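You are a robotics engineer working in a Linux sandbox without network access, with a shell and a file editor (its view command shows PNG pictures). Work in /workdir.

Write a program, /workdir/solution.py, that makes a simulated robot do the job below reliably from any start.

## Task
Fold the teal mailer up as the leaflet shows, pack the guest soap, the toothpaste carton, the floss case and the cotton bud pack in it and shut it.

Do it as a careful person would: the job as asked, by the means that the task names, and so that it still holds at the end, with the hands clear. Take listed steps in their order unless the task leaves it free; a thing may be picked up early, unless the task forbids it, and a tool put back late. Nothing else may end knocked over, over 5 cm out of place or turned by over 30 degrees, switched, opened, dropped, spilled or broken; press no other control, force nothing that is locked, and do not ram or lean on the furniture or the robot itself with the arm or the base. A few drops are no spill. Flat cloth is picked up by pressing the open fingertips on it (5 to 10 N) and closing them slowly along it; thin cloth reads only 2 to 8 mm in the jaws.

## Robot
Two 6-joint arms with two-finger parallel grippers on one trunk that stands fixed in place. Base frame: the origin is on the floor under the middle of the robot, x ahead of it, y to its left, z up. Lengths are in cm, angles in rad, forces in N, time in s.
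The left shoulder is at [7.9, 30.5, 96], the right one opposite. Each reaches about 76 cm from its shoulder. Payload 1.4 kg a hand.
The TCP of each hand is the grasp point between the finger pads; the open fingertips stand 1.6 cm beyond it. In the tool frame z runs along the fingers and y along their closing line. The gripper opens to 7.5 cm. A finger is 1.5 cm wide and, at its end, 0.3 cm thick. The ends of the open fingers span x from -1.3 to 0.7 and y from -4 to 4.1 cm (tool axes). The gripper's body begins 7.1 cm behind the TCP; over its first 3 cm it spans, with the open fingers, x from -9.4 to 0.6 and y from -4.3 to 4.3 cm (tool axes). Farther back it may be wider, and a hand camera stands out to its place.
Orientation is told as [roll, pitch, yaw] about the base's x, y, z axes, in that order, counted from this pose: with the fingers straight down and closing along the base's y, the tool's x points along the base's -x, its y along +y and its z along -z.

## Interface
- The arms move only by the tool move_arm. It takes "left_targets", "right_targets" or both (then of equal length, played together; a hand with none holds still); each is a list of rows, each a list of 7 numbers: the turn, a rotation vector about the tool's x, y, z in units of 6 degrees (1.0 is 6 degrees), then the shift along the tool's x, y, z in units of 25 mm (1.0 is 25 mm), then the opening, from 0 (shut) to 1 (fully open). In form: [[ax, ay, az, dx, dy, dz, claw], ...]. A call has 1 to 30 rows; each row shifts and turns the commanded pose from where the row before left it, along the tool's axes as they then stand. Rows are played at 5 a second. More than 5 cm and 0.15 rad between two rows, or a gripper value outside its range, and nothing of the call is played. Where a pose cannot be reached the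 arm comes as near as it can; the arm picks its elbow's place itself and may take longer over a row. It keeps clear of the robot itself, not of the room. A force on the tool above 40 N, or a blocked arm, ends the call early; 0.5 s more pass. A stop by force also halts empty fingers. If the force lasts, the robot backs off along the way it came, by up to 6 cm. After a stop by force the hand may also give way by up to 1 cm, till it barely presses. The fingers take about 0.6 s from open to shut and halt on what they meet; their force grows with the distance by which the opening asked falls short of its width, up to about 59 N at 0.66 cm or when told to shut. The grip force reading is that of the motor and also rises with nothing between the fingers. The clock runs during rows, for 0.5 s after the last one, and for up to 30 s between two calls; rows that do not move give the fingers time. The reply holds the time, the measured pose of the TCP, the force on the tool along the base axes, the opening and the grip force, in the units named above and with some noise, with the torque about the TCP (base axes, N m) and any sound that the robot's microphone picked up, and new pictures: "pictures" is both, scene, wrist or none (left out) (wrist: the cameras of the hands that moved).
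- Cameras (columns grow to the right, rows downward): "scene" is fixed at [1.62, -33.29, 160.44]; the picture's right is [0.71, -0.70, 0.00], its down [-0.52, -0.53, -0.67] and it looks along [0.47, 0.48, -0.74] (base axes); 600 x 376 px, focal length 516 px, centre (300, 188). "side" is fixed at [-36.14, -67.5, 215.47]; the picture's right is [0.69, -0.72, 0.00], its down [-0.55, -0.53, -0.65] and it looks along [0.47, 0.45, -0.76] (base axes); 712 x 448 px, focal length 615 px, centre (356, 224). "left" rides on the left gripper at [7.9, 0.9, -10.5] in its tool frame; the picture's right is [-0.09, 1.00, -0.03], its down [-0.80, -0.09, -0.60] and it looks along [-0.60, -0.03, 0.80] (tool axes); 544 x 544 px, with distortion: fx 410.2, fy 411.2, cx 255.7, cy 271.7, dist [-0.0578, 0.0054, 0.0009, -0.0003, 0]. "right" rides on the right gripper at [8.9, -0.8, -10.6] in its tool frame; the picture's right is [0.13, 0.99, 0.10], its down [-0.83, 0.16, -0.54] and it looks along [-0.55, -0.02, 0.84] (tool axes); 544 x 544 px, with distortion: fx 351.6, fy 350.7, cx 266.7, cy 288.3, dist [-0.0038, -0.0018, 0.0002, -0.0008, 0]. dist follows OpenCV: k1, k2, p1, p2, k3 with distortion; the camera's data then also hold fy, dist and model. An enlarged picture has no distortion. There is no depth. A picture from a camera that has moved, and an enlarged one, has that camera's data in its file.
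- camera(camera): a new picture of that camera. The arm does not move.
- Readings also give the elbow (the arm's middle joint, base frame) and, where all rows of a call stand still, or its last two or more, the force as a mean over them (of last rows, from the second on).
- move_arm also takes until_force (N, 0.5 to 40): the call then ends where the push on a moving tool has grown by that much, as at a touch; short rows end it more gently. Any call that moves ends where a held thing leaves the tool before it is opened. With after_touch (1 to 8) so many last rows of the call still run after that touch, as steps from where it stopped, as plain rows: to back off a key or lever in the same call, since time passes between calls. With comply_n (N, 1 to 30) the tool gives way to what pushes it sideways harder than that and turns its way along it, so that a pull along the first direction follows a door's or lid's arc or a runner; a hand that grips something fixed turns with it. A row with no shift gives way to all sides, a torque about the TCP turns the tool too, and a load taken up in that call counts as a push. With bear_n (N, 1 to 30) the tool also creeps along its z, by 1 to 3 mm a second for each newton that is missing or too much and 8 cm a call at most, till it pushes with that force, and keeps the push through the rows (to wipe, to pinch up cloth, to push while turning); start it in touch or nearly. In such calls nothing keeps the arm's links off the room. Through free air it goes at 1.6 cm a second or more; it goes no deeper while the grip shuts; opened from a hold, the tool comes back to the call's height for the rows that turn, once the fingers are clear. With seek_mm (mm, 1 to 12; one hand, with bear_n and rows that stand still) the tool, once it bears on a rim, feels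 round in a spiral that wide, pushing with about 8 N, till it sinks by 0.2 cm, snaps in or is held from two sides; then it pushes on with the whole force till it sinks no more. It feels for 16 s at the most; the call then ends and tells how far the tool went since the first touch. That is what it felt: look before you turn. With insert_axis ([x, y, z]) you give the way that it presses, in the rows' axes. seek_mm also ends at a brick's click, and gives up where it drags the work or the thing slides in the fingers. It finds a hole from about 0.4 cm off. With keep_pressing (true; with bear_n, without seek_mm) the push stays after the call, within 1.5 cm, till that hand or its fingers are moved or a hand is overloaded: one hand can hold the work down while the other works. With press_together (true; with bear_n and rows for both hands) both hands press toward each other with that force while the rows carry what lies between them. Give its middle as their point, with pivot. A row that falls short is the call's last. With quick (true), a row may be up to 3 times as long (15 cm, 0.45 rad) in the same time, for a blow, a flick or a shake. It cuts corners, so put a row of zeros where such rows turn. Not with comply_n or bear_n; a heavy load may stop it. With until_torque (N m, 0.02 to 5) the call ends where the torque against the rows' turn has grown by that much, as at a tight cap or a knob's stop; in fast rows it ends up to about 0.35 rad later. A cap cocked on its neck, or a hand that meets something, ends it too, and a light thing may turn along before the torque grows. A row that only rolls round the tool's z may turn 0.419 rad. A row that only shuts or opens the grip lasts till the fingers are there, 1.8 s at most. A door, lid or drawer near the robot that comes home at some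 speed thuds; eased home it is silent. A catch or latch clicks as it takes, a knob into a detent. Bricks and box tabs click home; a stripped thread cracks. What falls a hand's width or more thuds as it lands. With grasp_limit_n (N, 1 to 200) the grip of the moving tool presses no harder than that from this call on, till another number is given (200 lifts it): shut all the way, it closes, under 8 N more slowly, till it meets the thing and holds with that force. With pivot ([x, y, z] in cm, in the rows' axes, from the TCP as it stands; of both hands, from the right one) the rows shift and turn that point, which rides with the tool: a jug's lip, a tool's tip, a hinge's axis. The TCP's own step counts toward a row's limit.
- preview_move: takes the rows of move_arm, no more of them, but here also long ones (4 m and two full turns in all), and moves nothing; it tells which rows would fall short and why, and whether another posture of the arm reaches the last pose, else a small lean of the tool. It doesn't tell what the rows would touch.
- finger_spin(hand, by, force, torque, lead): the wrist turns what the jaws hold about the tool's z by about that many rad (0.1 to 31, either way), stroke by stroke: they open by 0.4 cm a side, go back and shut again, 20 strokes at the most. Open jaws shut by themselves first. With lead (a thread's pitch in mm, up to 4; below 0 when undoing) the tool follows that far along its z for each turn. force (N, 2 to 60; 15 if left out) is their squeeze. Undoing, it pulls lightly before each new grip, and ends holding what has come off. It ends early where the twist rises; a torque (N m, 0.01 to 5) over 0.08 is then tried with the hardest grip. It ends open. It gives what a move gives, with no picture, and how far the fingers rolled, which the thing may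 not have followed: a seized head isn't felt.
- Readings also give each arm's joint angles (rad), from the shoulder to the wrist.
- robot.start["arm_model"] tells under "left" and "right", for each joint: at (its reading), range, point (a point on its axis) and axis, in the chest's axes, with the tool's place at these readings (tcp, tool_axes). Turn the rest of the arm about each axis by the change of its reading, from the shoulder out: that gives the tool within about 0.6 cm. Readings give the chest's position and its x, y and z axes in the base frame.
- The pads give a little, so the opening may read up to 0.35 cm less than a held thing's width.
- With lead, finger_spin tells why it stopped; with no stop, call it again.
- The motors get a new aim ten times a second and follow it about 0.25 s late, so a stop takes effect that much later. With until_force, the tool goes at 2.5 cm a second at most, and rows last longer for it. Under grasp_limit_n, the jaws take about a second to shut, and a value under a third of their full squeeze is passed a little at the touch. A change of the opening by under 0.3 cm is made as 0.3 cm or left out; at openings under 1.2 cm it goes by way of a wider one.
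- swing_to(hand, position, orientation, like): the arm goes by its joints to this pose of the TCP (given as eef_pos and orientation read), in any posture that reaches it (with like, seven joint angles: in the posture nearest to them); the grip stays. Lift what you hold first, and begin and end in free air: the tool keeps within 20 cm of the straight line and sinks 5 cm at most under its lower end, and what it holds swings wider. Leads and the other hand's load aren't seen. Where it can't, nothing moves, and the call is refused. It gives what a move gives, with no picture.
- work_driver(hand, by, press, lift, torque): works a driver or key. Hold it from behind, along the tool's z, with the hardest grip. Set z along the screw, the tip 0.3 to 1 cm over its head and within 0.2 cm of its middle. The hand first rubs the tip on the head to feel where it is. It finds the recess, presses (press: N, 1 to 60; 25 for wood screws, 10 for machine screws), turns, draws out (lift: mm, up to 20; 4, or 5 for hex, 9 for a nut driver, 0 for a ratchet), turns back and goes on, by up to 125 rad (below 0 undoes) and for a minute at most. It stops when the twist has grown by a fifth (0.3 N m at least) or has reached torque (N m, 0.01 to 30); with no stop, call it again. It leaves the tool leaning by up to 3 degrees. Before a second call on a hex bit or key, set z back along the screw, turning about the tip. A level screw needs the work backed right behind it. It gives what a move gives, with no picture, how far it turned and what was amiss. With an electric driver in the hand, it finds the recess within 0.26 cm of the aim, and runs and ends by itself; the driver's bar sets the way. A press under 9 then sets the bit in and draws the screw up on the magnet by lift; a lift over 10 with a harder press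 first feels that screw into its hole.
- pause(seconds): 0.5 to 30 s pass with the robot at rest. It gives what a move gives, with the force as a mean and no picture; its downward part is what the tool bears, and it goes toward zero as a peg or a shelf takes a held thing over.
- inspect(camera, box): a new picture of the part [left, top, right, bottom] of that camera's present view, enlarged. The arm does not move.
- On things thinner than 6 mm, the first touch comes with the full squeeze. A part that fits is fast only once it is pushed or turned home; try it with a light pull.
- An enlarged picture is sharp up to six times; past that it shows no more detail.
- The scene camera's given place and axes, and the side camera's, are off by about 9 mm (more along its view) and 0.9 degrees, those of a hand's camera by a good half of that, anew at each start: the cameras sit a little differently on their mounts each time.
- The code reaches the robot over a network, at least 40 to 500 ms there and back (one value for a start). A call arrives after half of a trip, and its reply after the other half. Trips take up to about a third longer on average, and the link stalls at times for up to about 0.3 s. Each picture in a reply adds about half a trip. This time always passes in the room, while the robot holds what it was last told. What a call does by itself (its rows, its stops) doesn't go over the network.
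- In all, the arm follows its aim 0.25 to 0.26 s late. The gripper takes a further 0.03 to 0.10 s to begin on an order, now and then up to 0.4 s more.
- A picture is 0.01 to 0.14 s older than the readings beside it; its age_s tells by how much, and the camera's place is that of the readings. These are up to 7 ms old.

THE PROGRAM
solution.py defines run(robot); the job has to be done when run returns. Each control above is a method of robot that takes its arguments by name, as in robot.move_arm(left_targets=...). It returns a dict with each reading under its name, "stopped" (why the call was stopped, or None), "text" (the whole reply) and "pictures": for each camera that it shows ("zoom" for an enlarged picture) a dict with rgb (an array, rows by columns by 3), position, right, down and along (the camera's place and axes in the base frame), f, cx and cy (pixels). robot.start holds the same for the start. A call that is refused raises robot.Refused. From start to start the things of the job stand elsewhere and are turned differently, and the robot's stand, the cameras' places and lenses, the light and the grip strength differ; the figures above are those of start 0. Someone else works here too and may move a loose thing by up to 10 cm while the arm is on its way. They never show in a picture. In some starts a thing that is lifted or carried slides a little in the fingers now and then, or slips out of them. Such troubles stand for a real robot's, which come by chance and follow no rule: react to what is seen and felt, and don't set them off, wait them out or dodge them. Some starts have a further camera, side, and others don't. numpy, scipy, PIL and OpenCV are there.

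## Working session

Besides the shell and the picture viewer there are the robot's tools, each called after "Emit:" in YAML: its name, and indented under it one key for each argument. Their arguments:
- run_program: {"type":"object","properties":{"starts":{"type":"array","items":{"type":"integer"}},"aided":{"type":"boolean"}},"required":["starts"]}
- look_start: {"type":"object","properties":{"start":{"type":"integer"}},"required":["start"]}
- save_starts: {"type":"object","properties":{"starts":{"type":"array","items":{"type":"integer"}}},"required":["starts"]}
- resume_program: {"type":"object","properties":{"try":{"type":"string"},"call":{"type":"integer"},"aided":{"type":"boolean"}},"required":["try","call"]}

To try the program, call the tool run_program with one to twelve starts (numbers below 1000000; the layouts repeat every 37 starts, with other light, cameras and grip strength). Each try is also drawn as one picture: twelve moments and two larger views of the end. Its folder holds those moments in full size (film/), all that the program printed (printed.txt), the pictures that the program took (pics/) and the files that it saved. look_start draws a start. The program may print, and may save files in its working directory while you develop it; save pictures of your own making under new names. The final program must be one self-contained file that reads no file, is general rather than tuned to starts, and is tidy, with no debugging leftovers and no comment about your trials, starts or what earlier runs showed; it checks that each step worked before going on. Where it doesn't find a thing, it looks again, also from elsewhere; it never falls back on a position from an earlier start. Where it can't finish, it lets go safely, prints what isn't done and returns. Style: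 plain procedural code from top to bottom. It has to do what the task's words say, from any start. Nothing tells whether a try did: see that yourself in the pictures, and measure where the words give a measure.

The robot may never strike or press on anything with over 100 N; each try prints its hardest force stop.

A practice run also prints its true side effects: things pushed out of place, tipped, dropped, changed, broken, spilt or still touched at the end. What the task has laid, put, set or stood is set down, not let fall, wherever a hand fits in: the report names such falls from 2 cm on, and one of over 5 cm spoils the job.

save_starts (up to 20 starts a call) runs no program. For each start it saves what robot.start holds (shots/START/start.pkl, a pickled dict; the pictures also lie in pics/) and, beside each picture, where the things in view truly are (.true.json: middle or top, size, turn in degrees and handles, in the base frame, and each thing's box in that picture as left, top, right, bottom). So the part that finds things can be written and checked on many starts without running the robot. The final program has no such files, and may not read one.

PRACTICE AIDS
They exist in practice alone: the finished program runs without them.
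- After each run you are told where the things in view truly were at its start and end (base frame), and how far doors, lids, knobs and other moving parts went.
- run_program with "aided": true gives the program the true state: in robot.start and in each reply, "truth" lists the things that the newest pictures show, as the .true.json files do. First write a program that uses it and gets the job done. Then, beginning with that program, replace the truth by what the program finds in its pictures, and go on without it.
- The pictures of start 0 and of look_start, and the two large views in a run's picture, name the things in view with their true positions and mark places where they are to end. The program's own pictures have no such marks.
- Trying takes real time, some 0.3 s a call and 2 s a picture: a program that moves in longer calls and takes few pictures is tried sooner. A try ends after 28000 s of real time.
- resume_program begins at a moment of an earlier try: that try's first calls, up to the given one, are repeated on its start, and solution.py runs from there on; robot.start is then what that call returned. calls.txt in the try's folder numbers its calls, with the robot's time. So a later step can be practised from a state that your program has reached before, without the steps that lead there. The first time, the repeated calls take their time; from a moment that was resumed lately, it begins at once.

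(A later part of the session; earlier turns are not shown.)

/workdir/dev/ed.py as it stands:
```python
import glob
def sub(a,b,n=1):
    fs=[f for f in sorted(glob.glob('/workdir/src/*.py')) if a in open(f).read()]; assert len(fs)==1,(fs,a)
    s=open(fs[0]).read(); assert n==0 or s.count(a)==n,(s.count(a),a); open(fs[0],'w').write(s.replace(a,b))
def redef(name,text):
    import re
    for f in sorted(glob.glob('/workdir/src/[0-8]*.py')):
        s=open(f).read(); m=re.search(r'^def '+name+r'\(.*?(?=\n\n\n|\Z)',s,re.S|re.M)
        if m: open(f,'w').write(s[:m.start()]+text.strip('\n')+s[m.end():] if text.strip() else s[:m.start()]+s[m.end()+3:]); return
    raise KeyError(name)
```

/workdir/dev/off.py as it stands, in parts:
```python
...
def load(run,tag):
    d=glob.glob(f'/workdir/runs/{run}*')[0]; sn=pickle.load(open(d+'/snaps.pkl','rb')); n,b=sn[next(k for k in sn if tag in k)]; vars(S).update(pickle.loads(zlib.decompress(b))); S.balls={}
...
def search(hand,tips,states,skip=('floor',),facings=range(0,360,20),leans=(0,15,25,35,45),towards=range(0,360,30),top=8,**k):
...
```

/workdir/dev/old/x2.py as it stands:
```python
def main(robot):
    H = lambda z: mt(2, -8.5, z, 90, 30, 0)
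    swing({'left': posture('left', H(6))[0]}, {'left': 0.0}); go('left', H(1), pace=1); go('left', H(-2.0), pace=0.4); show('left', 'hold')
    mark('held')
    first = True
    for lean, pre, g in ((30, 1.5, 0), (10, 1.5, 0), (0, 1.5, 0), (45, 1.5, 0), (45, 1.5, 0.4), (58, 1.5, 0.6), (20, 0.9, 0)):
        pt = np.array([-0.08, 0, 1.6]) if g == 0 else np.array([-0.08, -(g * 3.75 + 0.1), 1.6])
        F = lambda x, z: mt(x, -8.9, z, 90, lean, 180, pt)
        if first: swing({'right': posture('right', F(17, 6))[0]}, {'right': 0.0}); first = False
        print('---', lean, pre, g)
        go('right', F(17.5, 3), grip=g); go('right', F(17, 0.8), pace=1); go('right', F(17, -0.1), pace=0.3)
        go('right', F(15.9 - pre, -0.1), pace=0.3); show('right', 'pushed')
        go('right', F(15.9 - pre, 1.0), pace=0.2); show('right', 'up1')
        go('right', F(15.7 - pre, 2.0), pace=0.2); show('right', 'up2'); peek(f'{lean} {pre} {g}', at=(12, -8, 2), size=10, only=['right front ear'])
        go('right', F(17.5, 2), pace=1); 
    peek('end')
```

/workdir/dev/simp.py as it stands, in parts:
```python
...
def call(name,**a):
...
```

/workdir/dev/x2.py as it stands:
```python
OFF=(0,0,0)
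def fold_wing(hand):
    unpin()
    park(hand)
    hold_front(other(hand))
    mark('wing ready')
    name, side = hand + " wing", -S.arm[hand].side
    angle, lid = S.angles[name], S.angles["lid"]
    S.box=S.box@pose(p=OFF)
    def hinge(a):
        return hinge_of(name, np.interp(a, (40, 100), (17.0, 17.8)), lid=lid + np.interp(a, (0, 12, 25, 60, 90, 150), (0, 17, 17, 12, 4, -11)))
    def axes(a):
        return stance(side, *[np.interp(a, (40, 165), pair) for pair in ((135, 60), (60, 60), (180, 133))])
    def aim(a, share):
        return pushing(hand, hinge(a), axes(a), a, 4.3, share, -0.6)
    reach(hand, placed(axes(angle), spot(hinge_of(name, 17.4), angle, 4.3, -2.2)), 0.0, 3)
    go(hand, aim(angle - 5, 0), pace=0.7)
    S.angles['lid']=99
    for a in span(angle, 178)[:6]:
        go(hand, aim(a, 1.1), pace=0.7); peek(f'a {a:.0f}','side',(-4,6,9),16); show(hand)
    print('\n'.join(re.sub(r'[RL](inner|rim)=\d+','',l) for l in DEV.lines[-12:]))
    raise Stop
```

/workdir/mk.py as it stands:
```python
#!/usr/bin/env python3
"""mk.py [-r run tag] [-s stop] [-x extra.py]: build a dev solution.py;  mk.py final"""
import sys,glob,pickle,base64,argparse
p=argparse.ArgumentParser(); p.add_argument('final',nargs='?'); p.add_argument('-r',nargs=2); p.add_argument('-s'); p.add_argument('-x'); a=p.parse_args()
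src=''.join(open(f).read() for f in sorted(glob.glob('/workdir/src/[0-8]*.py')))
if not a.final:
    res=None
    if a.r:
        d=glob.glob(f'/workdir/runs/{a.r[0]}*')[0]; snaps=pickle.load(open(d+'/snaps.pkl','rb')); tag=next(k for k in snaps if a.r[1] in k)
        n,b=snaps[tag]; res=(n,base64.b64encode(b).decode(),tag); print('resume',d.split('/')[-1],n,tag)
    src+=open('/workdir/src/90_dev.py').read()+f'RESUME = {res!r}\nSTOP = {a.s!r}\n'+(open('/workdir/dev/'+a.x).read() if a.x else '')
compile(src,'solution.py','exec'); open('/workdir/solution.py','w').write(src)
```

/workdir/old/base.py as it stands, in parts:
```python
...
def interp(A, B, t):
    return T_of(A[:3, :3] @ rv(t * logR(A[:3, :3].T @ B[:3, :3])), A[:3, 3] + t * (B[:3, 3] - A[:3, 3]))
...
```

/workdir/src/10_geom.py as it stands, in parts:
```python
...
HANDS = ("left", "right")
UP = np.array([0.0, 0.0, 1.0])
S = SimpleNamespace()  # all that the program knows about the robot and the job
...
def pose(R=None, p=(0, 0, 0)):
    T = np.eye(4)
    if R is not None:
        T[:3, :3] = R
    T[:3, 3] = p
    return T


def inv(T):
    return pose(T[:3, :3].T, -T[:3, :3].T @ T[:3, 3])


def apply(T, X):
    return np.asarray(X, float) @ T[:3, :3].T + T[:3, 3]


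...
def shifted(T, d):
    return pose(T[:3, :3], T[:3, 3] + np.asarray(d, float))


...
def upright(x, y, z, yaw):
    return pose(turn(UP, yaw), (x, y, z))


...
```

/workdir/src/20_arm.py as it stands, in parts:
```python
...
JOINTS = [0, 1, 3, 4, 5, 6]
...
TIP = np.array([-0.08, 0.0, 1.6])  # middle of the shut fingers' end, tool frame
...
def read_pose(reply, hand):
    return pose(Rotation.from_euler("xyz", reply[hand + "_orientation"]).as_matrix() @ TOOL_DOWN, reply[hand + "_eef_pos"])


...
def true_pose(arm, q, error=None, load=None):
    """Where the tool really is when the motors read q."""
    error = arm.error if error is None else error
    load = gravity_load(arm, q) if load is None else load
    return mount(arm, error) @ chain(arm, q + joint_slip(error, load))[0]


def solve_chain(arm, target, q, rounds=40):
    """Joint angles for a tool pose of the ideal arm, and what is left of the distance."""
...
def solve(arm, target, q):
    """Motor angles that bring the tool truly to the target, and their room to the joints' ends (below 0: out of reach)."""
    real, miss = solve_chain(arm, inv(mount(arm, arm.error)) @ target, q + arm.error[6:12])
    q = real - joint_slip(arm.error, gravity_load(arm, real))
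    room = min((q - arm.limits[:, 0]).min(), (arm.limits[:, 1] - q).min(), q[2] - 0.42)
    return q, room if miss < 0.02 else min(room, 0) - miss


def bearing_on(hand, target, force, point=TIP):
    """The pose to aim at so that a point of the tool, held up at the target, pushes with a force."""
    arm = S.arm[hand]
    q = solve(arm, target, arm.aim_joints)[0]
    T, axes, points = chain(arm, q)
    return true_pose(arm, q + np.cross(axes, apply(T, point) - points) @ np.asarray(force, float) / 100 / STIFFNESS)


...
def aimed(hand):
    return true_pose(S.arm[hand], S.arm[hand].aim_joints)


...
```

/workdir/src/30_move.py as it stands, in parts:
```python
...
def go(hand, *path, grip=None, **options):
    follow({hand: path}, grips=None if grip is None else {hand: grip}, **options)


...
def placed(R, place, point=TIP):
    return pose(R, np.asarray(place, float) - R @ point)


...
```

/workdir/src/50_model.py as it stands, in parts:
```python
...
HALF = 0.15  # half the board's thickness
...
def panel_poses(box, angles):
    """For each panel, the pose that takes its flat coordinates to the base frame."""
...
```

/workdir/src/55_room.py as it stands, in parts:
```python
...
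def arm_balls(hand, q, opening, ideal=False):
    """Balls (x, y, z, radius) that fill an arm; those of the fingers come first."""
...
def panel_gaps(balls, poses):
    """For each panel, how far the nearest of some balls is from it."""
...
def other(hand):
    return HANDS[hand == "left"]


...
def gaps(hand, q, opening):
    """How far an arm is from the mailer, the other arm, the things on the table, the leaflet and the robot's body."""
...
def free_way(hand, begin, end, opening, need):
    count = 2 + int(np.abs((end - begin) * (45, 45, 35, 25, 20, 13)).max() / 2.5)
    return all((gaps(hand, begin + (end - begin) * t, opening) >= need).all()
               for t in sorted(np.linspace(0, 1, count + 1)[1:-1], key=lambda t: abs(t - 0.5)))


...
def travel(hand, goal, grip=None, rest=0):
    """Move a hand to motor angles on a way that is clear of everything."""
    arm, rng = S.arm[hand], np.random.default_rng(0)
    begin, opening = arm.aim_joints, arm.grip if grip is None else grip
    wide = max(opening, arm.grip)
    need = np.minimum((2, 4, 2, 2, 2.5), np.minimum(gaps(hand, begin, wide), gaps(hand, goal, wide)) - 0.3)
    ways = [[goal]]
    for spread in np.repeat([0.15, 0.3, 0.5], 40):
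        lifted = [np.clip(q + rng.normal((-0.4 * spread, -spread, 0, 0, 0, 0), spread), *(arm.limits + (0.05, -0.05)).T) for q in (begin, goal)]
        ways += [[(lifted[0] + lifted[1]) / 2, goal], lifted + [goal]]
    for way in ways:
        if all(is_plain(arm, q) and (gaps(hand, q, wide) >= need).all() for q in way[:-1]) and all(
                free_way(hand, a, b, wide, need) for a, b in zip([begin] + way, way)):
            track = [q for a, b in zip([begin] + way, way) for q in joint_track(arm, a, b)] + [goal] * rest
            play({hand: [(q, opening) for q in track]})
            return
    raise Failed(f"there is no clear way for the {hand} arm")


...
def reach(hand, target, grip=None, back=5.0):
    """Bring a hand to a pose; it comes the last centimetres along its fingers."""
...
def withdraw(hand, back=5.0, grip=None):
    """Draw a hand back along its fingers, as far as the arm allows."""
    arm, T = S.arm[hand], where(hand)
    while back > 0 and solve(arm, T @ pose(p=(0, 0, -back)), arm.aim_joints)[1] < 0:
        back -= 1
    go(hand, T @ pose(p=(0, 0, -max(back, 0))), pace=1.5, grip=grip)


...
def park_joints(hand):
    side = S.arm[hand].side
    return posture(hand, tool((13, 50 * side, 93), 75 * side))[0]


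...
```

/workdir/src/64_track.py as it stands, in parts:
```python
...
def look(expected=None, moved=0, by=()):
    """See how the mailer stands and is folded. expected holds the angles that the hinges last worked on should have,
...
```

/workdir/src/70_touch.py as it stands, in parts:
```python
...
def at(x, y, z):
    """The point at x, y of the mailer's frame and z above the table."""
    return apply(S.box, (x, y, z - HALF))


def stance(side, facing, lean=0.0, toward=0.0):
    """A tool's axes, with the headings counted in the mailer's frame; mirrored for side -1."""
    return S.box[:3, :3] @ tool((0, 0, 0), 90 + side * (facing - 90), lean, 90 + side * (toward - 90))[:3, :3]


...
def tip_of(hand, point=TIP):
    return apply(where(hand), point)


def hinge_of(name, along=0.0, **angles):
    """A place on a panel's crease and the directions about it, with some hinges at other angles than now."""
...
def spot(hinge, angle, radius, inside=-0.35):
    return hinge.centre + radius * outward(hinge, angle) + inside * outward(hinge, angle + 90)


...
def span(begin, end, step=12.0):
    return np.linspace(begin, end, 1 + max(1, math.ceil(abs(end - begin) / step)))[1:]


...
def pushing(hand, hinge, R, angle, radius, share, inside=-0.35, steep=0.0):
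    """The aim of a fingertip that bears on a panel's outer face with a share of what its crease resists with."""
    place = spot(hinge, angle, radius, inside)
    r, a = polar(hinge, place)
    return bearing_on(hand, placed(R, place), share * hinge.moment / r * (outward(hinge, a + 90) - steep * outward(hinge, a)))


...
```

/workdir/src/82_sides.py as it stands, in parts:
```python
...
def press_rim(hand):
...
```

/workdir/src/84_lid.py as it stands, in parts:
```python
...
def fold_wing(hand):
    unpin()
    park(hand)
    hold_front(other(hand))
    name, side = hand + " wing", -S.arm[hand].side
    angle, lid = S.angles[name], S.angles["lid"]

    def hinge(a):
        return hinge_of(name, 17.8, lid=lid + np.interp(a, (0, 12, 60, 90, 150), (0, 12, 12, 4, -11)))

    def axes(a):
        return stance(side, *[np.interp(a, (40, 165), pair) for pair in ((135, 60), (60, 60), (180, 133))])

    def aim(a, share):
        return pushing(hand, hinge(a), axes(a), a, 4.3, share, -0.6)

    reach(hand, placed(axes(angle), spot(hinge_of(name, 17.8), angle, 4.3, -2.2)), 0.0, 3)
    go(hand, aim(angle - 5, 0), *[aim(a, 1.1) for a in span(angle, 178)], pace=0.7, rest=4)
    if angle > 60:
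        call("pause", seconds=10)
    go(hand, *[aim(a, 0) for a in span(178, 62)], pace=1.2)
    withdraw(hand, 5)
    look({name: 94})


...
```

Emit:
resume_program:
  try: "083_start48"
  call: 645
  aided: true

```text
start 48: the program ran to its end; ended at 1571 s after 29 calls; force stops 0; side effects: kit box front is still touched; kit box left dust is still touched; picture: runs/085_start48/film.png
truly, at the start (base frame, cm): teal mailer middle [40.8, 15.2, 74.6], turned -96.0 degrees; guest soap middle [52.3, -12.4, 75.4], turned 160.0 degrees; teal mailer inside top [41.2, 15.1, 74.7], turned -96.0 degrees; toothpaste carton middle [52.0, 52.0, 75.4], turned 142.0 degrees; floss case middle [30.3, -14.5, 75.3], turned 41.0 degrees; cotton bud pack middle [31.4, 42.5, 75.3], turned -15.0 degrees; teal mailer left front ear middle [33.4, 28.7, 74.6], turned to -0.0 degrees (shut 90.0, open 0.0); teal mailer right front ear middle [30.6, 3.6, 74.6], turned to -0.0 degrees (shut 90.0, open 0.0); teal mailer front wall middle [31.9, 16.2, 74.6], turned to 0.0 degrees (shut 90.0, open 0.0); teal mailer right wall top middle [38.9, -1.5, 74.6], turned to 0.0 degrees (shut 90.0, open 0.0); teal mailer left outer wall middle [42.3, 28.5, 74.6], turned to -0.0 degrees (shut 90.0, open 0.0); teal mailer right outer wall middle [39.3, 1.9, 74.6], turned to -0.0 degrees (shut 90.0, open 0.0); teal mailer right inner wall middle [38.5, -4.8, 74.6], turned to 0.0 degrees (shut 90.0, open 0.0); teal mailer left wall top middle [42.7, 31.9, 74.6], turned to -0.0 degrees (shut 90.0, open 0.0); teal mailer left inner wall middle [43.0, 35.2, 74.6], turned to -0.0 degrees (shut 90.0, open 0.0); teal mailer left back ear middle [50.9, 26.7, 74.6], turned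 to 0.0 degrees (shut 90.0, open 0.0)
truly, at the end (base frame, cm): teal mailer middle [40.3, -0.5, 74.8], turned -91.0 degrees; guest soap middle [42.7, 3.5, 76.0], turned -90.0 degrees; teal mailer inside top [40.7, -0.5, 75.0], turned -91.0 degrees; toothpaste carton middle [38.0, 2.1, 75.9], turned 91.0 degrees; floss case middle [37.7, -5.8, 75.7], turned 94.0 degrees; cotton bud pack middle [43.2, -4.2, 76.0], turned -90.0 degrees; teal mailer left lid wing middle [45.4, 9.5, 87.3], turned to 69.4 degrees (shut 90.0, open 0.0); teal mailer front wall middle [34.3, -0.4, 77.6], turned to 91.1 degrees (shut 90.0, open 0.0); teal mailer left wall top middle [40.2, 9.6, 80.9], turned to 92.7 degrees (shut 90.0, open 0.0); teal mailer right inner wall middle [40.1, -10.1, 77.9], turned to 85.9 degrees (shut 90.0, open 0.0); teal mailer right outer wall middle [40.1, -10.8, 77.9], turned to 89.6 degrees (shut 90.0, open 0.0); teal mailer right wall top middle [40.0, -10.5, 80.9], turned to 93.4 degrees (shut 90.0, open 0.0); teal mailer left back ear middle [43.5, 9.5, 77.8], turned to 89.5 degrees (shut 90.0, open 0.0); teal mailer left outer wall middle [40.3, 9.9, 77.9], turned to 89.6 degrees (shut 90.0, open 0.0); teal mailer left inner wall middle [40.3, 9.2, 77.9], turned to 86.6 degrees (shut 90.0, open 0.0); teal mailer right back ear middle [43.3, -10.5, 77.8], turned to 89.5 degrees (shut 90.0, open 0.0)
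truly, parts that move: teal mailer left front ear turns from 90 (shut) to 0 (open) degrees: -0 at the start, -0 to 89.5 on the way, 89.5 at the end; teal mailer right front ear turns from 90 (shut) to 0 (open) degrees: -0 at the start, -0 to -0 on the way, -0 at the end; teal mailer front wall turns from 90 (shut) to 0 (open) degrees: 0 at the start, 0 to 91.3 on the way, 91.1 at the end; teal mailer right wall top turns from 90 (shut) to 0 (open) degrees: 0 at the start, 0 to 93.4 on the way, 93.4 at the end; teal mailer left outer wall turns from 90 (shut) to 0 (open) degrees: -0 at the start, -0 to 89.6 on the way, 89.6 at the end; teal mailer right outer wall turns from 90 (shut) to 0 (open) degrees: -0 at the start, -0 to 89.6 on the way, 89.6 at the end; teal mailer right inner wall turns from 90 (shut) to 0 (open) degrees: 0 at the start, 0 to 85.9 on the way, 85.9 at the end; teal mailer left wall top turns from 90 (shut) to 0 (open) degrees: -0 at the start, -0 to 92.8 on the way, 92.7 at the end
   peek[664] a 13 ([40.3, -0.5, 74.8], -91.0, 2) Lwing=11 front=91    
    l tip [-13.45   6.22  11.08] lag [-0.31  1.05 -0.28] F [-0.   1.3  0.4] w 0.0
   peek[666] a 24 ([40.3, -0.5, 74.8], -90.0, 2) Lwing=15 front=91    
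    l tip [-13.35   5.71  11.25] lag [-0.53  1.41 -0.37] F [-1.6  3.7 -0.2] w 0.0
   peek[668] a 36 ([40.3, -0.5, 74.8], -90.0, 2) Lwing=24 front=91    
    l tip [-13.02   5.18  11.39] lag [-0.68  1.48 -0.52] F [-0.4  3.9  0. ] w 0.0
   peek[670] a 48 ([40.3, -0.5, 74.8], -90.0, 2) Lwing=36 front=91    
    l tip [-12.57   4.6   11.57] lag [-0.86  1.34 -0.7 ] F [-1.4  4.3 -1.2] w 0.0
   peek[672] a 60 ([40.3, -0.5, 74.8], -91.0, 2) Lwing=54 front=91    
    l tip [-11.71   4.    11.91] lag [-0.7   1.01 -0.76] F [-1.9  4.2 -1.5] w 0.0
   peek[674] a 72 ([40.3, -0.5, 74.8], -91.0, 2) Lwing=69 front=91    
    l tip [-10.88   3.91  12.31] lag [-0.65  0.81 -0.77] F [-1.8  1.9 -0.4] w 0.0
calls 674 pics 11 real 57 retries []
```

```bash
cd /workdir && sed -i 's/^OFF=.*/OFF=(-0.6,-0.3,-0.6)/' dev/x2.py && ./mk.py -r 083_start48 'fold the left wing#1' -x x2.py
```

```text
resume 083_start48 645 fold the left wing#1
```

Emit:
resume_program:
  try: "083_start48"
  call: 645
  aided: true

```text
start 48: the program ran to its end; ended at 1571 s after 29 calls; force stops 0; side effects: kit box front is still touched; kit box left dust is still touched; picture: runs/086_start48/film.png
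truly, at the start (base frame, cm): teal mailer middle [40.8, 15.2, 74.6], turned -96.0 degrees; guest soap middle [52.3, -12.4, 75.4], turned 160.0 degrees; teal mailer inside top [41.2, 15.1, 74.7], turned -96.0 degrees; toothpaste carton middle [52.0, 52.0, 75.4], turned 142.0 degrees; floss case middle [30.3, -14.5, 75.3], turned 41.0 degrees; cotton bud pack middle [31.4, 42.5, 75.3], turned -15.0 degrees; teal mailer left front ear middle [33.4, 28.7, 74.6], turned to -0.0 degrees (shut 90.0, open 0.0); teal mailer right front ear middle [30.6, 3.6, 74.6], turned to -0.0 degrees (shut 90.0, open 0.0); teal mailer front wall middle [31.9, 16.2, 74.6], turned to 0.0 degrees (shut 90.0, open 0.0); teal mailer right wall top middle [38.9, -1.5, 74.6], turned to 0.0 degrees (shut 90.0, open 0.0); teal mailer left outer wall middle [42.3, 28.5, 74.6], turned to -0.0 degrees (shut 90.0, open 0.0); teal mailer right outer wall middle [39.3, 1.9, 74.6], turned to -0.0 degrees (shut 90.0, open 0.0); teal mailer right inner wall middle [38.5, -4.8, 74.6], turned to 0.0 degrees (shut 90.0, open 0.0); teal mailer left wall top middle [42.7, 31.9, 74.6], turned to -0.0 degrees (shut 90.0, open 0.0); teal mailer left inner wall middle [43.0, 35.2, 74.6], turned to -0.0 degrees (shut 90.0, open 0.0); teal mailer left back ear middle [50.9, 26.7, 74.6], turned to 0.0 degrees (shut 90.0, open 0.0)
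truly, at the end (base frame, cm): teal mailer middle [40.3, -0.4, 74.8], turned -90.0 degrees; guest soap middle [42.7, 3.6, 76.0], turned -89.0 degrees; teal mailer inside top [40.7, -0.4, 75.0], turned -90.0 degrees; toothpaste carton middle [38.0, 2.1, 75.9], turned 92.0 degrees; floss case middle [37.9, -5.7, 75.7], turned 94.0 degrees; cotton bud pack middle [43.3, -4.1, 76.0], turned -90.0 degrees; teal mailer left lid wing middle [45.6, 9.8, 87.3], turned to 63.5 degrees (shut 90.0, open 0.0); teal mailer front wall middle [34.4, -0.4, 77.6], turned to 91.1 degrees (shut 90.0, open 0.0); teal mailer left wall top middle [40.1, 9.6, 80.9], turned to 92.7 degrees (shut 90.0, open 0.0); teal mailer right inner wall middle [40.2, -10.0, 77.9], turned to 85.9 degrees (shut 90.0, open 0.0); teal mailer right outer wall middle [40.2, -10.8, 77.9], turned to 89.6 degrees (shut 90.0, open 0.0); teal mailer right wall top middle [40.1, -10.4, 80.9], turned to 93.4 degrees (shut 90.0, open 0.0); teal mailer left back ear middle [43.5, 9.6, 77.8], turned to 89.5 degrees (shut 90.0, open 0.0); teal mailer left outer wall middle [40.2, 9.9, 77.9], turned to 89.6 degrees (shut 90.0, open 0.0); teal mailer left inner wall middle [40.2, 9.2, 77.9], turned to 86.6 degrees (shut 90.0, open 0.0); teal mailer right back ear middle [43.4, -10.4, 77.8], turned to 89.5 degrees (shut 90.0, open 0.0)
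truly, parts that move: teal mailer left front ear turns from 90 (shut) to 0 (open) degrees: -0 at the start, -0 to 89.5 on the way, 89.5 at the end; teal mailer right front ear turns from 90 (shut) to 0 (open) degrees: -0 at the start, -0 to -0 on the way, -0 at the end; teal mailer front wall turns from 90 (shut) to 0 (open) degrees: 0 at the start, 0 to 91.3 on the way, 91.1 at the end; teal mailer right wall top turns from 90 (shut) to 0 (open) degrees: 0 at the start, 0 to 93.4 on the way, 93.4 at the end; teal mailer left outer wall turns from 90 (shut) to 0 (open) degrees: -0 at the start, -0 to 89.6 on the way, 89.6 at the end; teal mailer right outer wall turns from 90 (shut) to 0 (open) degrees: -0 at the start, -0 to 89.6 on the way, 89.6 at the end; teal mailer right inner wall turns from 90 (shut) to 0 (open) degrees: 0 at the start, 0 to 85.9 on the way, 85.9 at the end; teal mailer left wall top turns from 90 (shut) to 0 (open) degrees: -0 at the start, -0 to 92.8 on the way, 92.7 at the end
   peek[664] a 13 ([40.3, -0.4, 74.8], -90.0, 2) Lwing=10    
    l tip [-13.48   5.97  10.83] lag [-0.33  0.82 -0.53] F [-1.38  2.11 -1.  ] w 0.0
   peek[666] a 24 ([40.3, -0.4, 74.8], -90.0, 2) front=91 Lwing=13    
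    l tip [-13.39   5.41  11.02] lag [-0.56  1.12 -0.59] F [-2.17  3.72 -0.7 ] w 0.0
   peek[668] a 36 ([40.3, -0.4, 74.8], -90.0, 3) front=91 Lwing=22    
    l tip [-13.09   4.98  11.18] lag [-0.74  1.28 -0.71] F [-2.86  5.42 -2.7 ] w 0.0
   peek[670] a 48 ([40.3, -0.4, 74.8], -90.0, 3) front=91 Lwing=34    
    l tip [-12.52   4.46  11.57] lag [-0.79  1.2  -0.7 ] F [-3.37  4.23 -1.5 ] w 0.0
   peek[672] a 60 ([40.3, -0.4, 74.8], -90.0, 2) Lwing=49 front=91    
    l tip [-11.68   3.98  12.09] lag [-0.66  0.99 -0.57] F [-2.69  0.92 -0.9 ] w 0.0
   peek[674] a 72 ([40.3, -0.4, 74.8], -90.0, 2) Lwing=64 front=91    
    l tip [-10.82   4.01  12.52] lag [-0.58  0.91 -0.56] F [-2.88  2.52 -2.1 ] w 0.0
calls 674 pics 11 real 58 retries []
```

```bash
cd /workdir && cat > /tmp/e3.py <<'E'
exec(open('/workdir/dev/ed.py').read())
sub('''    def hinge(a):
        return hinge_of(name, 17.8, lid=lid + np.interp(a, (0, 12, 60, 90, 150), (0, 12, 12, 4, -11)))
''','''    def hinge(a):  # the lid gives way, too; the push begins near its crease so that it gives less than the wing
        return hinge_of(name, np.interp(a, (40, 100), (17.0, 17.8)), lid=lid + np.interp(a, (0, 12, 25, 60, 90, 150), (0, 18, 18, 12, 4, -12)))
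''')
sub("return pushing(hand, hinge(a), axes(a), a, 4.3, share, -0.6)","return pushing(hand, hinge(a), axes(a), a, 4.4, share, -0.6)")
sub("spot(hinge_of(name, 17.8), angle, 4.3, -2.2)","spot(hinge_of(name, 17.4), angle, 4.4, -2.2)")
sub('''    if angle > 60:
        call("pause", seconds=10)
    go(hand, *[aim(a, 0) for a in span(178, 62)], pace=1.2)
    withdraw(hand, 5)
    look({name: 94})''','''    go(hand, *[aim(a, 0) for a in span(178, 62)], pace=1.2)
    withdraw(hand, 5)
    look({name: 94, "lid": lid})''')
E
python3 /tmp/e3.py; cat > /tmp/t4.py <<'E'
exec(open('/workdir/dev/off.py').read())
d=glob.glob('/workdir/runs/083_start46')[0]; L=pickle.load(open(d+'/log.pkl','rb'))
for e in L:
    if 336<e['n']<352: print(e['n'],e['by'])
load('083_start46','turn the mailer#1')
e=[e for e in L if e['n']==340][0]
S.reply=e['last']; S.pin=None
for h in HANDS: S.arm[h].aim_joints=e['aim'][h]
hand='left'; arm=S.arm[hand]; q=arm.aim_joints
print(q,arm.grip,gaps(hand,q,arm.grip),gaps(hand,park_joints(hand),arm.grip),is_plain(arm,q), apply(inv(S.box),tip_of(hand)))
print({k:round(v,1) for k,v in panel_gaps(arm_balls(hand,q,0)[:-6],panel_poses(S.box,S.angles)).items()})
def play(t): print('ok',len(t[hand]))
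ip=is_plain
for f in (ip,lambda arm,q:q[2]>0.45):
    is_plain=f
    try: travel(hand,park_joints(hand))
    except Failed as x: print(x)
T=aimed(hand)
for b in (3,6,9,12):
    for P in (T@pose(p=(0,0,-b)),shifted(T,b*UP)):
        v,room=solve(arm,P,q); print(b,round(room,2),gaps(hand,v,0))
E
python3 /tmp/t4.py
```

```text
337 fold_up>fold_front>look>look>mailer_view>take_view
338 fold_up>turn_box>park>travel
339 fold_up>turn_box>park>unpin>go
340 fold_up>turn_box>park>unpin>withdraw>go
341 fold_up>stand_back>let_go>go
342 fold_up>stand_back>let_go>set_grip
343 fold_up>stand_back>let_go>withdraw>go
344 fold_up>stand_back>let_go>go
345 fold_up>stand_back>let_go>set_grip
346 fold_up>stand_back>let_go>withdraw>go
347 fold_up>stand_back>park>travel
348 fold_up>stand_back>park>travel
349 fold_up>stand_back>park>travel
350 fold_up>look>look>mailer_view>take_view
351 fold_up>look>look>mailer_view>take_view
[0.86 0.66 1.63 0.66 1.75 0.87] 0.0 [ 1.   27.47  3.3  20.44  4.46] [40.24 53.45 16.97 42.04  4.19] True [-6.31  2.66  5.48]
{'floor': np.float64(5.5), 'front': np.float64(8.1), 'back': np.float64(3.5), 'lid': np.float64(2.8), 'flap': np.float64(1.0), 'right front ear': np.float64(14.8), 'right back ear': np.float64(12.7), 'right outer': np.float64(16.7), 'right rim': np.float64(21.4), 'right inner': np.float64(21.9), 'right wing': np.float64(10.1), 'left front ear': np.float64(8.6), 'left back ear': np.float64(4.6), 'left outer': np.float64(6.6), 'left rim': np.float64(11.2), 'left inner': np.float64(11.8), 'left wing': np.float64(2.8)}
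there is no clear way for the left arm
ok 57
3 0.79 [-0.87 26.69  6.15 21.38  6.02]
3 0.78 [-0.76 27.01  6.31 20.44  6.66]
6 0.71 [ 0.35 26.18  9.   22.32  8.24]
6 0.67 [ 0.04 26.81  9.32 20.45  9.23]
9 0.61 [ 2.14 25.86 11.85 23.26 10.77]
9 0.57 [ 2.45 26.76 12.32 20.46 11.98]
12 0.51 [ 3.3  25.42 14.7  24.2  12.95]
12 0.46 [ 3.7  26.64 15.32 20.47 13.45]
```

```bash
cd /workdir && cat >> /tmp/t4.py <<'E'
begin,goal=q,park_joints(hand); rng=np.random.default_rng(1); wide=0
need = np.minimum((2, 4, 2, 2, 2.5), np.minimum(gaps(hand, begin, wide), gaps(hand, goal, wide)) - 0.3)
def ok(way): return all(ip(arm, q) and (gaps(hand, q, wide) >= need).all() for q in way[:-1]) and all(free_way(hand, a, b, wide, need) for a, b in zip([begin] + way, way))
import time
for spread in (0.15,0.3,0.5):
    n=0;t=time.time()
    for _ in range(200):
        lifted = [np.clip(q + rng.normal((-0.4 * spread, -spread, 0, 0, 0, 0), spread), *(arm.limits + (0.05, -0.05)).T) for q in (begin, goal)]
        n+=ok([(lifted[0] + lifted[1]) / 2, goal]) or ok(lifted + [goal])
    print('joint',spread,n,time.time()-t)
for spread in (5,8,12):
    n=0;t=time.time()
    for _ in range(200):
        l=[solve(arm,shifted(true_pose(arm,q),rng.normal((0,0,2*spread),spread)),q) for q in (begin,goal)]
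        lifted=[np.clip(v[0], *(arm.limits + (0.05, -0.05)).T) for v in l]
        n+=ok([(lifted[0] + lifted[1]) / 2, goal]) or ok(lifted + [goal])
    print('cart',spread,n,time.time()-t)
for spread in (0.15,0.3,0.5):
    n=0;t=time.time()
    for _ in range(200):
        lifted = [np.clip(q + spread*rng.normal((-0.4, -0.8, -0.8, 1, 0, 0), 1), *(arm.limits + (0.05, -0.05)).T) for q in (begin, goal)]
        n+=ok([(lifted[0] + lifted[1]) / 2, goal]) or ok(lifted + [goal])
    print('joint2',spread,n,time.time()-t)
E
python3 /tmp/t4.py | tail -9
```

```text
joint 0.15 4 3.9654147624969482
joint 0.3 6 3.729792833328247
joint 0.5 11 4.0842835903167725
cart 5 3 4.681443214416504
cart 8 7 4.429104804992676
cart 12 5 3.5159177780151367
joint2 0.15 2 3.8415093421936035
joint2 0.3 14 4.996668577194214
joint2 0.5 6 3.5486390590667725
```

```bash
cd /workdir && cat > /tmp/e4.py <<'E'
exec(open('/workdir/dev/ed.py').read())
sub("np.repeat([0.15, 0.3, 0.5], 40)","np.repeat([0.15, 0.3, 0.5], [60, 150, 150])")
E
python3 /tmp/e4.py; sed -i '/^begin,goal=q/,$d' /tmp/t4.py; python3 /tmp/t4.py | grep "^ok\|^there"; cat > dev/ends.py <<'E'
"""ends.py GLOB: last true angles"""
import pickle,glob,sys
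K=['front wall','back wall','lid','tuck flap']+[s+k for s in('left ','right ') for k in('front ear','back ear','outer wall','wall top','inner wall','lid wing')]
print('    ',' '.join(''.join(w[0] for w in k.split()).rjust(4) for k in K))
for d in sorted(glob.glob(f'/workdir/runs/{sys.argv[1]}')):
    L=pickle.load(open(d+'/log.pkl','rb')); t={}
    for e in L: t|={x['name'][12:]:x['now'] for x in e['reply'].get('truth') or [] if 'now' in x}
    print(d.split('start')[1].ljust(4),' '.join('%4.0f'%t.get(k,-99) for k in K))
E
python3 dev/ends.py '08[23]*'; python3 - <<'E'
import pickle
for r,a,b in (('42',474,492),('42',420,440)):
  L=pickle.load(open(f'/workdir/runs/083_start{r}/log.pkl','rb'))
  for e in L:
    if a<=e['n']<=b:
        t={x['name'][12:]:x['now'] for x in e['reply'].get('truth') or [] if 'now' in x}; s='right ' if a>450 else 'left '
        print(e['n'],e['by'][-32:],[t.get(s+k) for k in('outer wall','wall top','inner wall')],e['last'][s[:-1]+'_gripper_width'],e['reply'].get('heard') or '')
E
```

```text
ok 68
ok 46
       fw   bw    l   tf  lfe  lbe  low  lwt  liw  llw  rfe  rbe  row  rwt  riw  rlw
10     89   91   91   89   90   90   90   92   88   94   90   90   90   93   87   94
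12     89   91   91   88   90   90   90   94   86   94   90   90   90   94   86   94
13     89   91   91   89   90   90   90   93   86   94   90   90   90   93   86   95
15     89   91   91   89   90   90   90   90   90   93   90   90   90   93   86   95
18     89   91   91   88   90   90   90   92   87   93   90   90   90   93   86   94
3      89   91   91   88   90   90   90   94   86   94   90   90   90   93   86   95
37     89   91   91   88   90   90   90   94   86   94   90   90   90   94   86   95
38     89   91   91   88   90   90   90   94   86   94   90   90   90   91   89   94
41     89   91   90   90   90   90   90   94   86   93   90   90   90   93   87   94
6      89   91   91   88   90   90   90   94   86  103   90   90   90   93   86   95
7      89   91   91   88   90   90   90   90   89   92   90   90   90   93   86   94
8      89   91   91   88   90   90   90   92   88   93   90   90   90   90   89   94
39     89   91   91   88   90   90   90   89   91  103   90   90   90   93   86   95
40     89   91   91   88   90   90   90   90   89   93   90   90   90   90   90   93
42     89   91   91   88   90   90   90   94   86   94   90   90   90   80   99   94
43     89   91   91   88   90   90   90   93   86   94   90   90   90   94   86   95
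46     89   91   90   90   90   90   90   89   90   94   90   90   90   80   99   94
48     89   91   91   88   90   90   90   93   86   94   90   90   90   93   86   94
50     89   91   91   89   90   90   90   94   86   94   90   90   90   93   86   94
51     89   91   91   88   90   90   90   91   88   94   90   90   90   93   86   94
52     89   91   91   88   90   90   90   90   89   94   90   90   90   93   87  103
53     89   91   91   88   90   90   90   93   86   93   90   90   90   92   87   92
54     89   91   91   88   90   90   90   94   86   94   90   90   90   93   86   94
56     89   91   91   88   90   90   90   90   90   93   90   90   90   94   86   94
474 old_up>roll_side>squeeze_wall>go [90.3, 98.8, 53.8] 3.44 
475 old_up>roll_side>squeeze_wall>go [90.4, 96.2, 63.3] 2.75 
476 old_up>roll_side>squeeze_wall>go [90.4, 85.7, 77.9] 2.37 
477 old_up>roll_side>squeeze_wall>go [90.3, 69.1, 110.9] 0.88 
478 old_up>roll_side>squeeze_wall>go [90.3, 69.1, 110.9] 0.87 
479 old_up>roll_side>squeeze_wall>go [90.2, 69.7, 110.3] 0.91 
480 old_up>roll_side>squeeze_wall>go [90.0, 79.9, 100.4] 0.92 click, click
481 fold_up>roll_side>let_go>go [90.0, 79.9, 100.4] 0.92 
482 old_up>roll_side>let_go>set_grip [89.6, 79.9, 99.3] 3.02 
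483 _up>roll_side>let_go>withdraw>go [89.6, 80.0, 99.3] 3.02 
484 side>look>look>stand_over>travel [None, None, 99.3] 3.02 
485 look>mailer_view>take_view>shoot [None, None, 99.3] 3.02 
486 >look>look>mailer_view>take_view [None, None, 99.3] 3.02 
487 roll_side>press_rim>reach>travel [89.6, 80.0, 99.3] 0.0 
488 _up>roll_side>press_rim>reach>go [89.6, 80.0, 99.3] 0.0 
489 fold_up>roll_side>press_rim>go [89.6, 80.0, 99.3] 0.0 
490 fold_up>roll_side>press_rim>go [89.6, 80.0, 99.2] 0.0 
491 fold_up>roll_side>press_rim>go [89.6, 80.0, 99.2] 0.0 
492 pack_things>pack>unpin>go [89.6, 80.0, 99.2] 0.0 
420 fold_up>roll_side>roll_over>go [90.4, 99.2, 51.6] 3.48 
421 old_up>roll_side>squeeze_wall>go [90.4, 99.2, 51.6] 3.48 
422 old_up>roll_side>squeeze_wall>go [90.4, 96.9, 62.5] 2.72 
423 old_up>roll_side>squeeze_wall>go [90.4, 88.5, 73.9] 2.44 
424 old_up>roll_side>squeeze_wall>go [90.3, 71.1, 109.0] 0.88 
425 old_up>roll_side>squeeze_wall>go [90.3, 71.1, 109.0] 0.87 
426 old_up>roll_side>squeeze_wall>go [90.3, 71.5, 108.6] 0.92 
427 old_up>roll_side>squeeze_wall>go [90.0, 80.3, 100.1] 0.92 click, click
428 fold_up>roll_side>let_go>go [90.0, 80.3, 100.1] 0.92 
429 old_up>roll_side>let_go>set_grip [89.6, 80.3, 98.9] 3.02 
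430 _up>roll_side>let_go>withdraw>go [89.6, 80.3, 98.9] 3.02 
431 side>look>look>stand_over>travel [None, None, 98.9] 3.02 
432 look>mailer_view>take_view>shoot [None, None, 98.9] 3.02 
433 >look>look>mailer_view>take_view [None, None, 98.9] 3.02 
434 roll_side>press_rim>reach>travel [89.6, 80.3, 98.9] 0.0 
435 _up>roll_side>press_rim>reach>go [89.6, 80.3, 98.9] 0.0 
436 fold_up>roll_side>press_rim>go [89.6, 80.3, 98.9] 0.0 
437 fold_up>roll_side>press_rim>go [89.6, 94.9, 85.5] 0.0 
438 fold_up>roll_side>press_rim>go [89.5, 93.7, 85.6] 0.0 
439 ift_side>hold_floor>pin>unpin>go [89.5, 93.7, 85.6] 0.0 
440 hold_floor>pin>unpin>withdraw>go [89.5, 93.7, 85.6] 0.0 
```

```bash
cd /workdir && cat > dev/rim.py <<'E'
exec(open('/workdir/dev/off.py').read())
for d in sorted(glob.glob(f'/workdir/runs/{sys.argv[1]}')):
    L=pickle.load(open(d+'/log.pkl','rb'))
    sts=[e for e in L if 'state' in e]
    for i,e in enumerate(L):
        if e['by'].endswith('press_rim>reach>go'):
            lk=[x for x in L[:i] if 'look' in x][-1]; st=pickle.loads(zlib.decompress(lk['state'])); h=other(st['pin'].hand); arm=st['arm'][h]; out=[]
            m=lk['look']['truth']['teal mailer']; B=upright(*(np.array(m['centre'])+st['gauge']),m['yaw'])
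            for f in L[i+1:i+4]:
                r=f['last']; q=solve_chain(arm,read_pose(r,h),np.array(r[h+'_joint angles'])[JOINTS])[0]
                T=inv(B)@true_pose(arm,q); p=apply(T,TIP); t={x['name'][12:]:x['now'] for x in f['reply'].get('truth') or [] if 'now' in x}
                out.append(f"{abs(p[0]):.1f},{p[1]:.1f},{p[2]+HALF:.1f} F{r[h+'_ft_force'][2]:.0f} {t.get(h+' wall top',0):.0f}")
            print(d.split('start')[1].ljust(3),h[0],' | '.join(out))
E
python3 dev/rim.py '083*'
```

```text
39  l 9.5,0.3,6.6 F4 81 | 9.6,-0.1,6.2 F25 90 | 9.7,0.3,9.0 F1 89
39  r 9.4,-0.3,6.6 F3 80 | 9.3,-0.9,5.9 F22 95 | 9.4,-0.2,9.2 F-1 95
40  l 9.4,-0.1,6.7 F4 80 | 9.5,-0.5,6.2 F22 91 | 9.5,-0.1,9.5 F-1 90
40  r 9.8,-0.2,6.6 F3 80 | 9.9,-0.5,6.2 F24 90 | 9.7,-0.1,9.3 F-1 90
42  l 9.7,-0.2,6.6 F3 80 | 9.7,-0.6,6.1 F24 95 | 9.9,-0.2,9.2 F-1 94
42  r 9.0,-0.4,5.8 F0 80 | 8.9,-3.9,1.7 F9 80 | 9.2,0.0,8.9 F-1 80
43  l 9.4,0.2,6.6 F4 80 | 9.6,-0.4,5.9 F21 94 | 9.8,0.0,9.2 F-1 93
43  r 9.3,0.0,6.4 F4 80 | 9.3,-0.6,5.7 F21 95 | 9.2,0.2,9.4 F0 94
46  l 9.5,-0.0,6.6 F6 80 | 9.7,-0.2,6.3 F23 90 | 9.7,0.2,9.2 F-0 89
46  r 9.0,-0.6,5.7 F1 80 | 8.8,-4.1,1.8 F6 80 | 9.0,-0.4,9.0 F-0 80
48  l 9.5,-0.1,6.6 F5 80 | 9.7,-0.5,6.1 F23 94 | 9.7,0.0,9.3 F-1 93
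48  r 9.3,-0.1,6.6 F6 80 | 9.6,-0.6,5.9 F26 95 | 9.5,-0.1,8.8 F-1 94
50  l 9.5,-0.0,6.7 F4 80 | 9.6,-0.5,6.1 F25 95 | 9.6,-0.1,9.3 F0 94
50  r 9.4,-0.6,6.7 F4 80 | 9.4,-1.2,5.9 F24 95 | 9.5,-0.6,9.1 F-2 95
51  l 9.5,-0.1,6.6 F4 80 | 9.6,-0.5,6.2 F24 92 | 9.6,-0.0,9.2 F-1 91
51  r 9.5,-0.3,6.6 F6 81 | 9.5,-0.9,5.8 F20 95 | 9.6,-0.2,9.3 F-1 95
52  l 9.6,-0.3,6.5 F3 80 | 9.8,-0.9,5.9 F21 90 | 9.8,-0.2,9.3 F-1 90
52  r 9.4,0.1,6.7 F5 81 | 9.5,-0.3,6.2 F25 94 | 9.5,0.1,9.2 F-0 93
53  l 9.4,-0.4,6.7 F5 80 | 9.6,-1.0,6.1 F23 92 | 9.6,-0.3,9.4 F-1 91
53  r 9.7,-0.0,6.7 F6 80 | 9.8,-0.6,6.0 F21 94 | 10.0,-0.0,9.6 F-1 93
54  l 9.4,0.4,6.6 F4 81 | 9.5,-0.1,6.1 F23 95 | 9.6,0.3,9.2 F-1 94
54  r 9.6,0.2,6.6 F3 80 | 9.7,-0.3,6.0 F22 94 | 9.7,0.2,9.3 F-1 93
56  l 9.5,-0.2,6.7 F4 80 | 9.5,-0.8,6.0 F24 90 | 9.7,-0.0,9.4 F-1 90
56  r 9.2,-0.1,6.6 F3 81 | 9.4,-1.2,5.7 F20 95 | 9.3,-0.0,9.4 F-0 95
```

```bash
cd /workdir && cat > /tmp/e5.py <<'E'
exec(open('/workdir/dev/ed.py').read())
redef('press_rim','''def press_rim(hand):
    """Feel for the top of a rolled wall and press it home."""
    side = -S.arm[hand].side
    for x in (9.9, 10.4, 9.3):
        T = placed(stance(side, 180, 20, 90), at(x * side, 0, 6.6))
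        reach(hand, shifted(T, UP), 0.0, 2)
        go(hand, T, bearing_on(hand, T, -5 * UP), pace=0.5, rest=1)
        if tip_of(hand)[2] > S.table + 6.05:
            go(hand, bearing_on(hand, T, -12 * UP), bearing_on(hand, T, -25 * UP), pace=0.7, rest=1)
            go(hand, bearing_on(hand, T, -10 * UP), T, shifted(T, 3 * UP), pace=1)
            return
        go(hand, shifted(T, 3 * UP), pace=1)''')
E
python3 /tmp/e5.py; tail -20 src/82_sides.py; cat > dev/lookq.py <<'E'
import glob,re,sys
for d in sorted(glob.glob(f'/workdir/runs/{sys.argv[1]}')):
    step=''
    for l in open(d+'/log.txt'):
        if l.startswith('=='): step=l[3:].split(':')[0]
        m=re.search(r'look\[.* q([-\d.]+) .*moved ([-\d.]+),([-\d.]+),([-\d]+) err ([-\d.]+),([-\d.]+),([-\d]+)',l)
        if m:
            q,mx,my,ma,ex,ey,ea=map(float,m.groups())
            bad=[x for x in re.findall(r'(\w+)=(-?\d+)/(-?\d+)',l) if abs(int(x[1])-int(x[2]))>10]
            if q<0.3 or max(abs(ex),abs(ey))>0.6 or abs(ea)>2 or bad or 'TILT' in l: print(d.split('/')[-1],step,l.split()[1],'q',q,'err',ex,ey,ea,bad,'TILT' in l)
E
python3 dev/lookq.py '083*'
```

```text
def hold_rim(hand):
    side = S.arm[hand].side
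    pin(hand, (side, 90, 52, 0), (-10 * side, 0, 6.45), 15)


def press_rim(hand):
    """Feel for the top of a rolled wall and press it home."""
    side = -S.arm[hand].side
    for x in (9.9, 10.4, 9.3):
        T = placed(stance(side, 180, 20, 90), at(x * side, 0, 6.6))
        reach(hand, shifted(T, UP), 0.0, 2)
        go(hand, T, bearing_on(hand, T, -5 * UP), pace=0.5, rest=1)
        if tip_of(hand)[2] > S.table + 6.05:
            go(hand, bearing_on(hand, T, -12 * UP), bearing_on(hand, T, -25 * UP), pace=0.7, rest=1)
            go(hand, bearing_on(hand, T, -10 * UP), T, shifted(T, 3 * UP), pace=1)
            return
        go(hand, shifted(T, 3 * UP), pace=1)


083_start39 tuck the flap in#1 risisc q 0.46 err 0.1 -0.1 0.0 [('flap', '85', '99')] False
083_start40 lock the left side#1 silesc q 0.5 err 0.1 0.0 -0.0 [('Linner', '84', '99')] False
083_start40 lock the right side#1 risi q 0.45 err 0.0 -0.0 -0.0 [('Rinner', '116', '99')] False
083_start40 crease the lid#1 sisc q 0.29 err -0.1 -0.0 1.0 [] False
083_start40 shut the lid#1 riscsi q 0.56 err 0.1 -0.2 -0.0 [('Rwing', '76', '93')] False
083_start42 fold the right back ear#1 scsi q 0.5 err 0.1 -0.1 0.0 [('front', '99', '87')] False
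083_start42 fold the left back ear#1 sisc q 0.49 err 0.1 -0.1 -0.0 [('front', '89', '77')] False
083_start42 fold the left back ear#1 le q 0.47 err 0.1 0.1 0.0 [('front', '89', '77'), ('LfrontE', '-1', '-13')] False
083_start42 lock the left side#1 lesi q 0.47 err 0.1 0.0 -0.0 [('Linner', '81', '99')] False
083_start42 lock the right side#1 risc q 0.43 err 0.2 0.2 -0.0 [('Rinner', '59', '99')] False
083_start42 crease the lid#1 scrisi q 0.28 err -0.1 0.0 0.0 [] False
083_start43 fold the right back ear#1 risc q 0.41 err 0.2 -0.1 1.0 [('front', '100', '86')] False
083_start43 fold the right front ear#1 riscsi q 0.46 err -0.0 -0.1 0.0 [('front', '99', '73'), ('RfrontE', '113', '95')] False
083_start43 fold the left back ear#1 scsi q 0.48 err 0.1 -0.0 0.0 [('front', '99', '73'), ('RfrontE', '111', '93')] False
083_start43 fold the left back ear#1 lesi q 0.52 err 0.2 -0.0 0.0 [('front', '100', '73'), ('RfrontE', '110', '93')] False
083_start43 fold the left front ear#1 lesi q 0.58 err 0.2 -0.1 0.0 [('RfrontE', '107', '93')] False
083_start43 lift the left side#1 silesc q 0.49 err 0.2 0.1 0.0 [('RfrontE', '105', '93')] False
083_start43 lock the right side#1 risisc q 0.44 err 0.1 0.1 1.0 [('Rinner', '47', '99')] False
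083_start46 lock the left side#1 lesc q 0.47 err 0.2 0.1 0.0 [('Linner', '66', '99')] False
083_start48 lock the left side#1 lescsi q 0.47 err 0.1 0.0 1.0 [('Linner', '41', '99')] False
083_start48 lock the right side#1 risc q 0.5 err 0.0 0.2 1.0 [('Rinner', '66', '99')] False
083_start48 fold the left wing#1 lele q 0.16 err 0.1 0.1 1.0 [('lid', '-36', '3'), ('Lwing', '78', '1')] False
083_start48 crease the lid#1 scsiri q 0.26 err -0.0 0.2 1.0 [] False
083_start48 shut the lid#1 risisc q 0.54 err 0.1 -0.0 0.0 [('Rwing', '76', '94')] False
083_start50 fold the right front ear#1 risisc q 0.38 err -0.5 -0.3 -0.0 [('front', '83', '71')] False
083_start50 fold the left back ear#1 scsi q 0.54 err 0.0 -0.1 1.0 [('front', '83', '71')] False
083_start50 fold the left back ear#1 sile q 0.56 err 0.1 0.2 0.0 [('front', '82', '71')] False
083_start50 lock the right side#1 risi q 0.43 err -0.1 0.1 0.0 [('Rinner', '74', '99')] False
083_start51 lock the right side#1 riscsi q 0.53 err 0.1 -0.0 -1.0 [('Rinner', '113', '99')] False
083_start51 tuck the flap in#1 risi q 0.5 err -0.1 -0.2 -1.0 [('Lwing', '83', '94')] False
083_start52 lock the left side#1 lesc q 0.51 err 0.1 0.1 1.0 [('Linner', '87', '99')] False
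083_start52 lock the right side#1 riscsi q 0.47 err 0.1 0.2 -0.0 [('Rinner', '124', '99')] False
083_start53 lock the right side#1 risi q 0.51 err 0.2 -0.1 0.0 [('Rinner', '51', '99')] False
083_start54 lock the left side#1 silesc q 0.48 err 0.2 -0.1 -1.0 [('Linner', '128', '99')] False
083_start54 lock the right side#1 risc q 0.52 err 0.3 -0.0 -0.0 [('Rinner', '112', '99')] False
083_start56 lock the left side#1 lesc q 0.44 err -0.0 -0.0 -0.0 [('Linner', '76', '99')] False
083_start56 lock the right side#1 risi q 0.42 err 0.0 0.1 -1.0 [('Rinner', '42', '98')] False
```

```bash
cd /workdir && timeout 300 python3 dev/sim.py 2 | tail -4; ./mk.py; rm -rf runs/0[0-6]*/pics runs/07*/pics; du -sh runs
```

```text
The mailer is folded, packed and shut.
calls 585 pics 0 real 15 retries []
   pushes 3 15s

8.0G	runs
```

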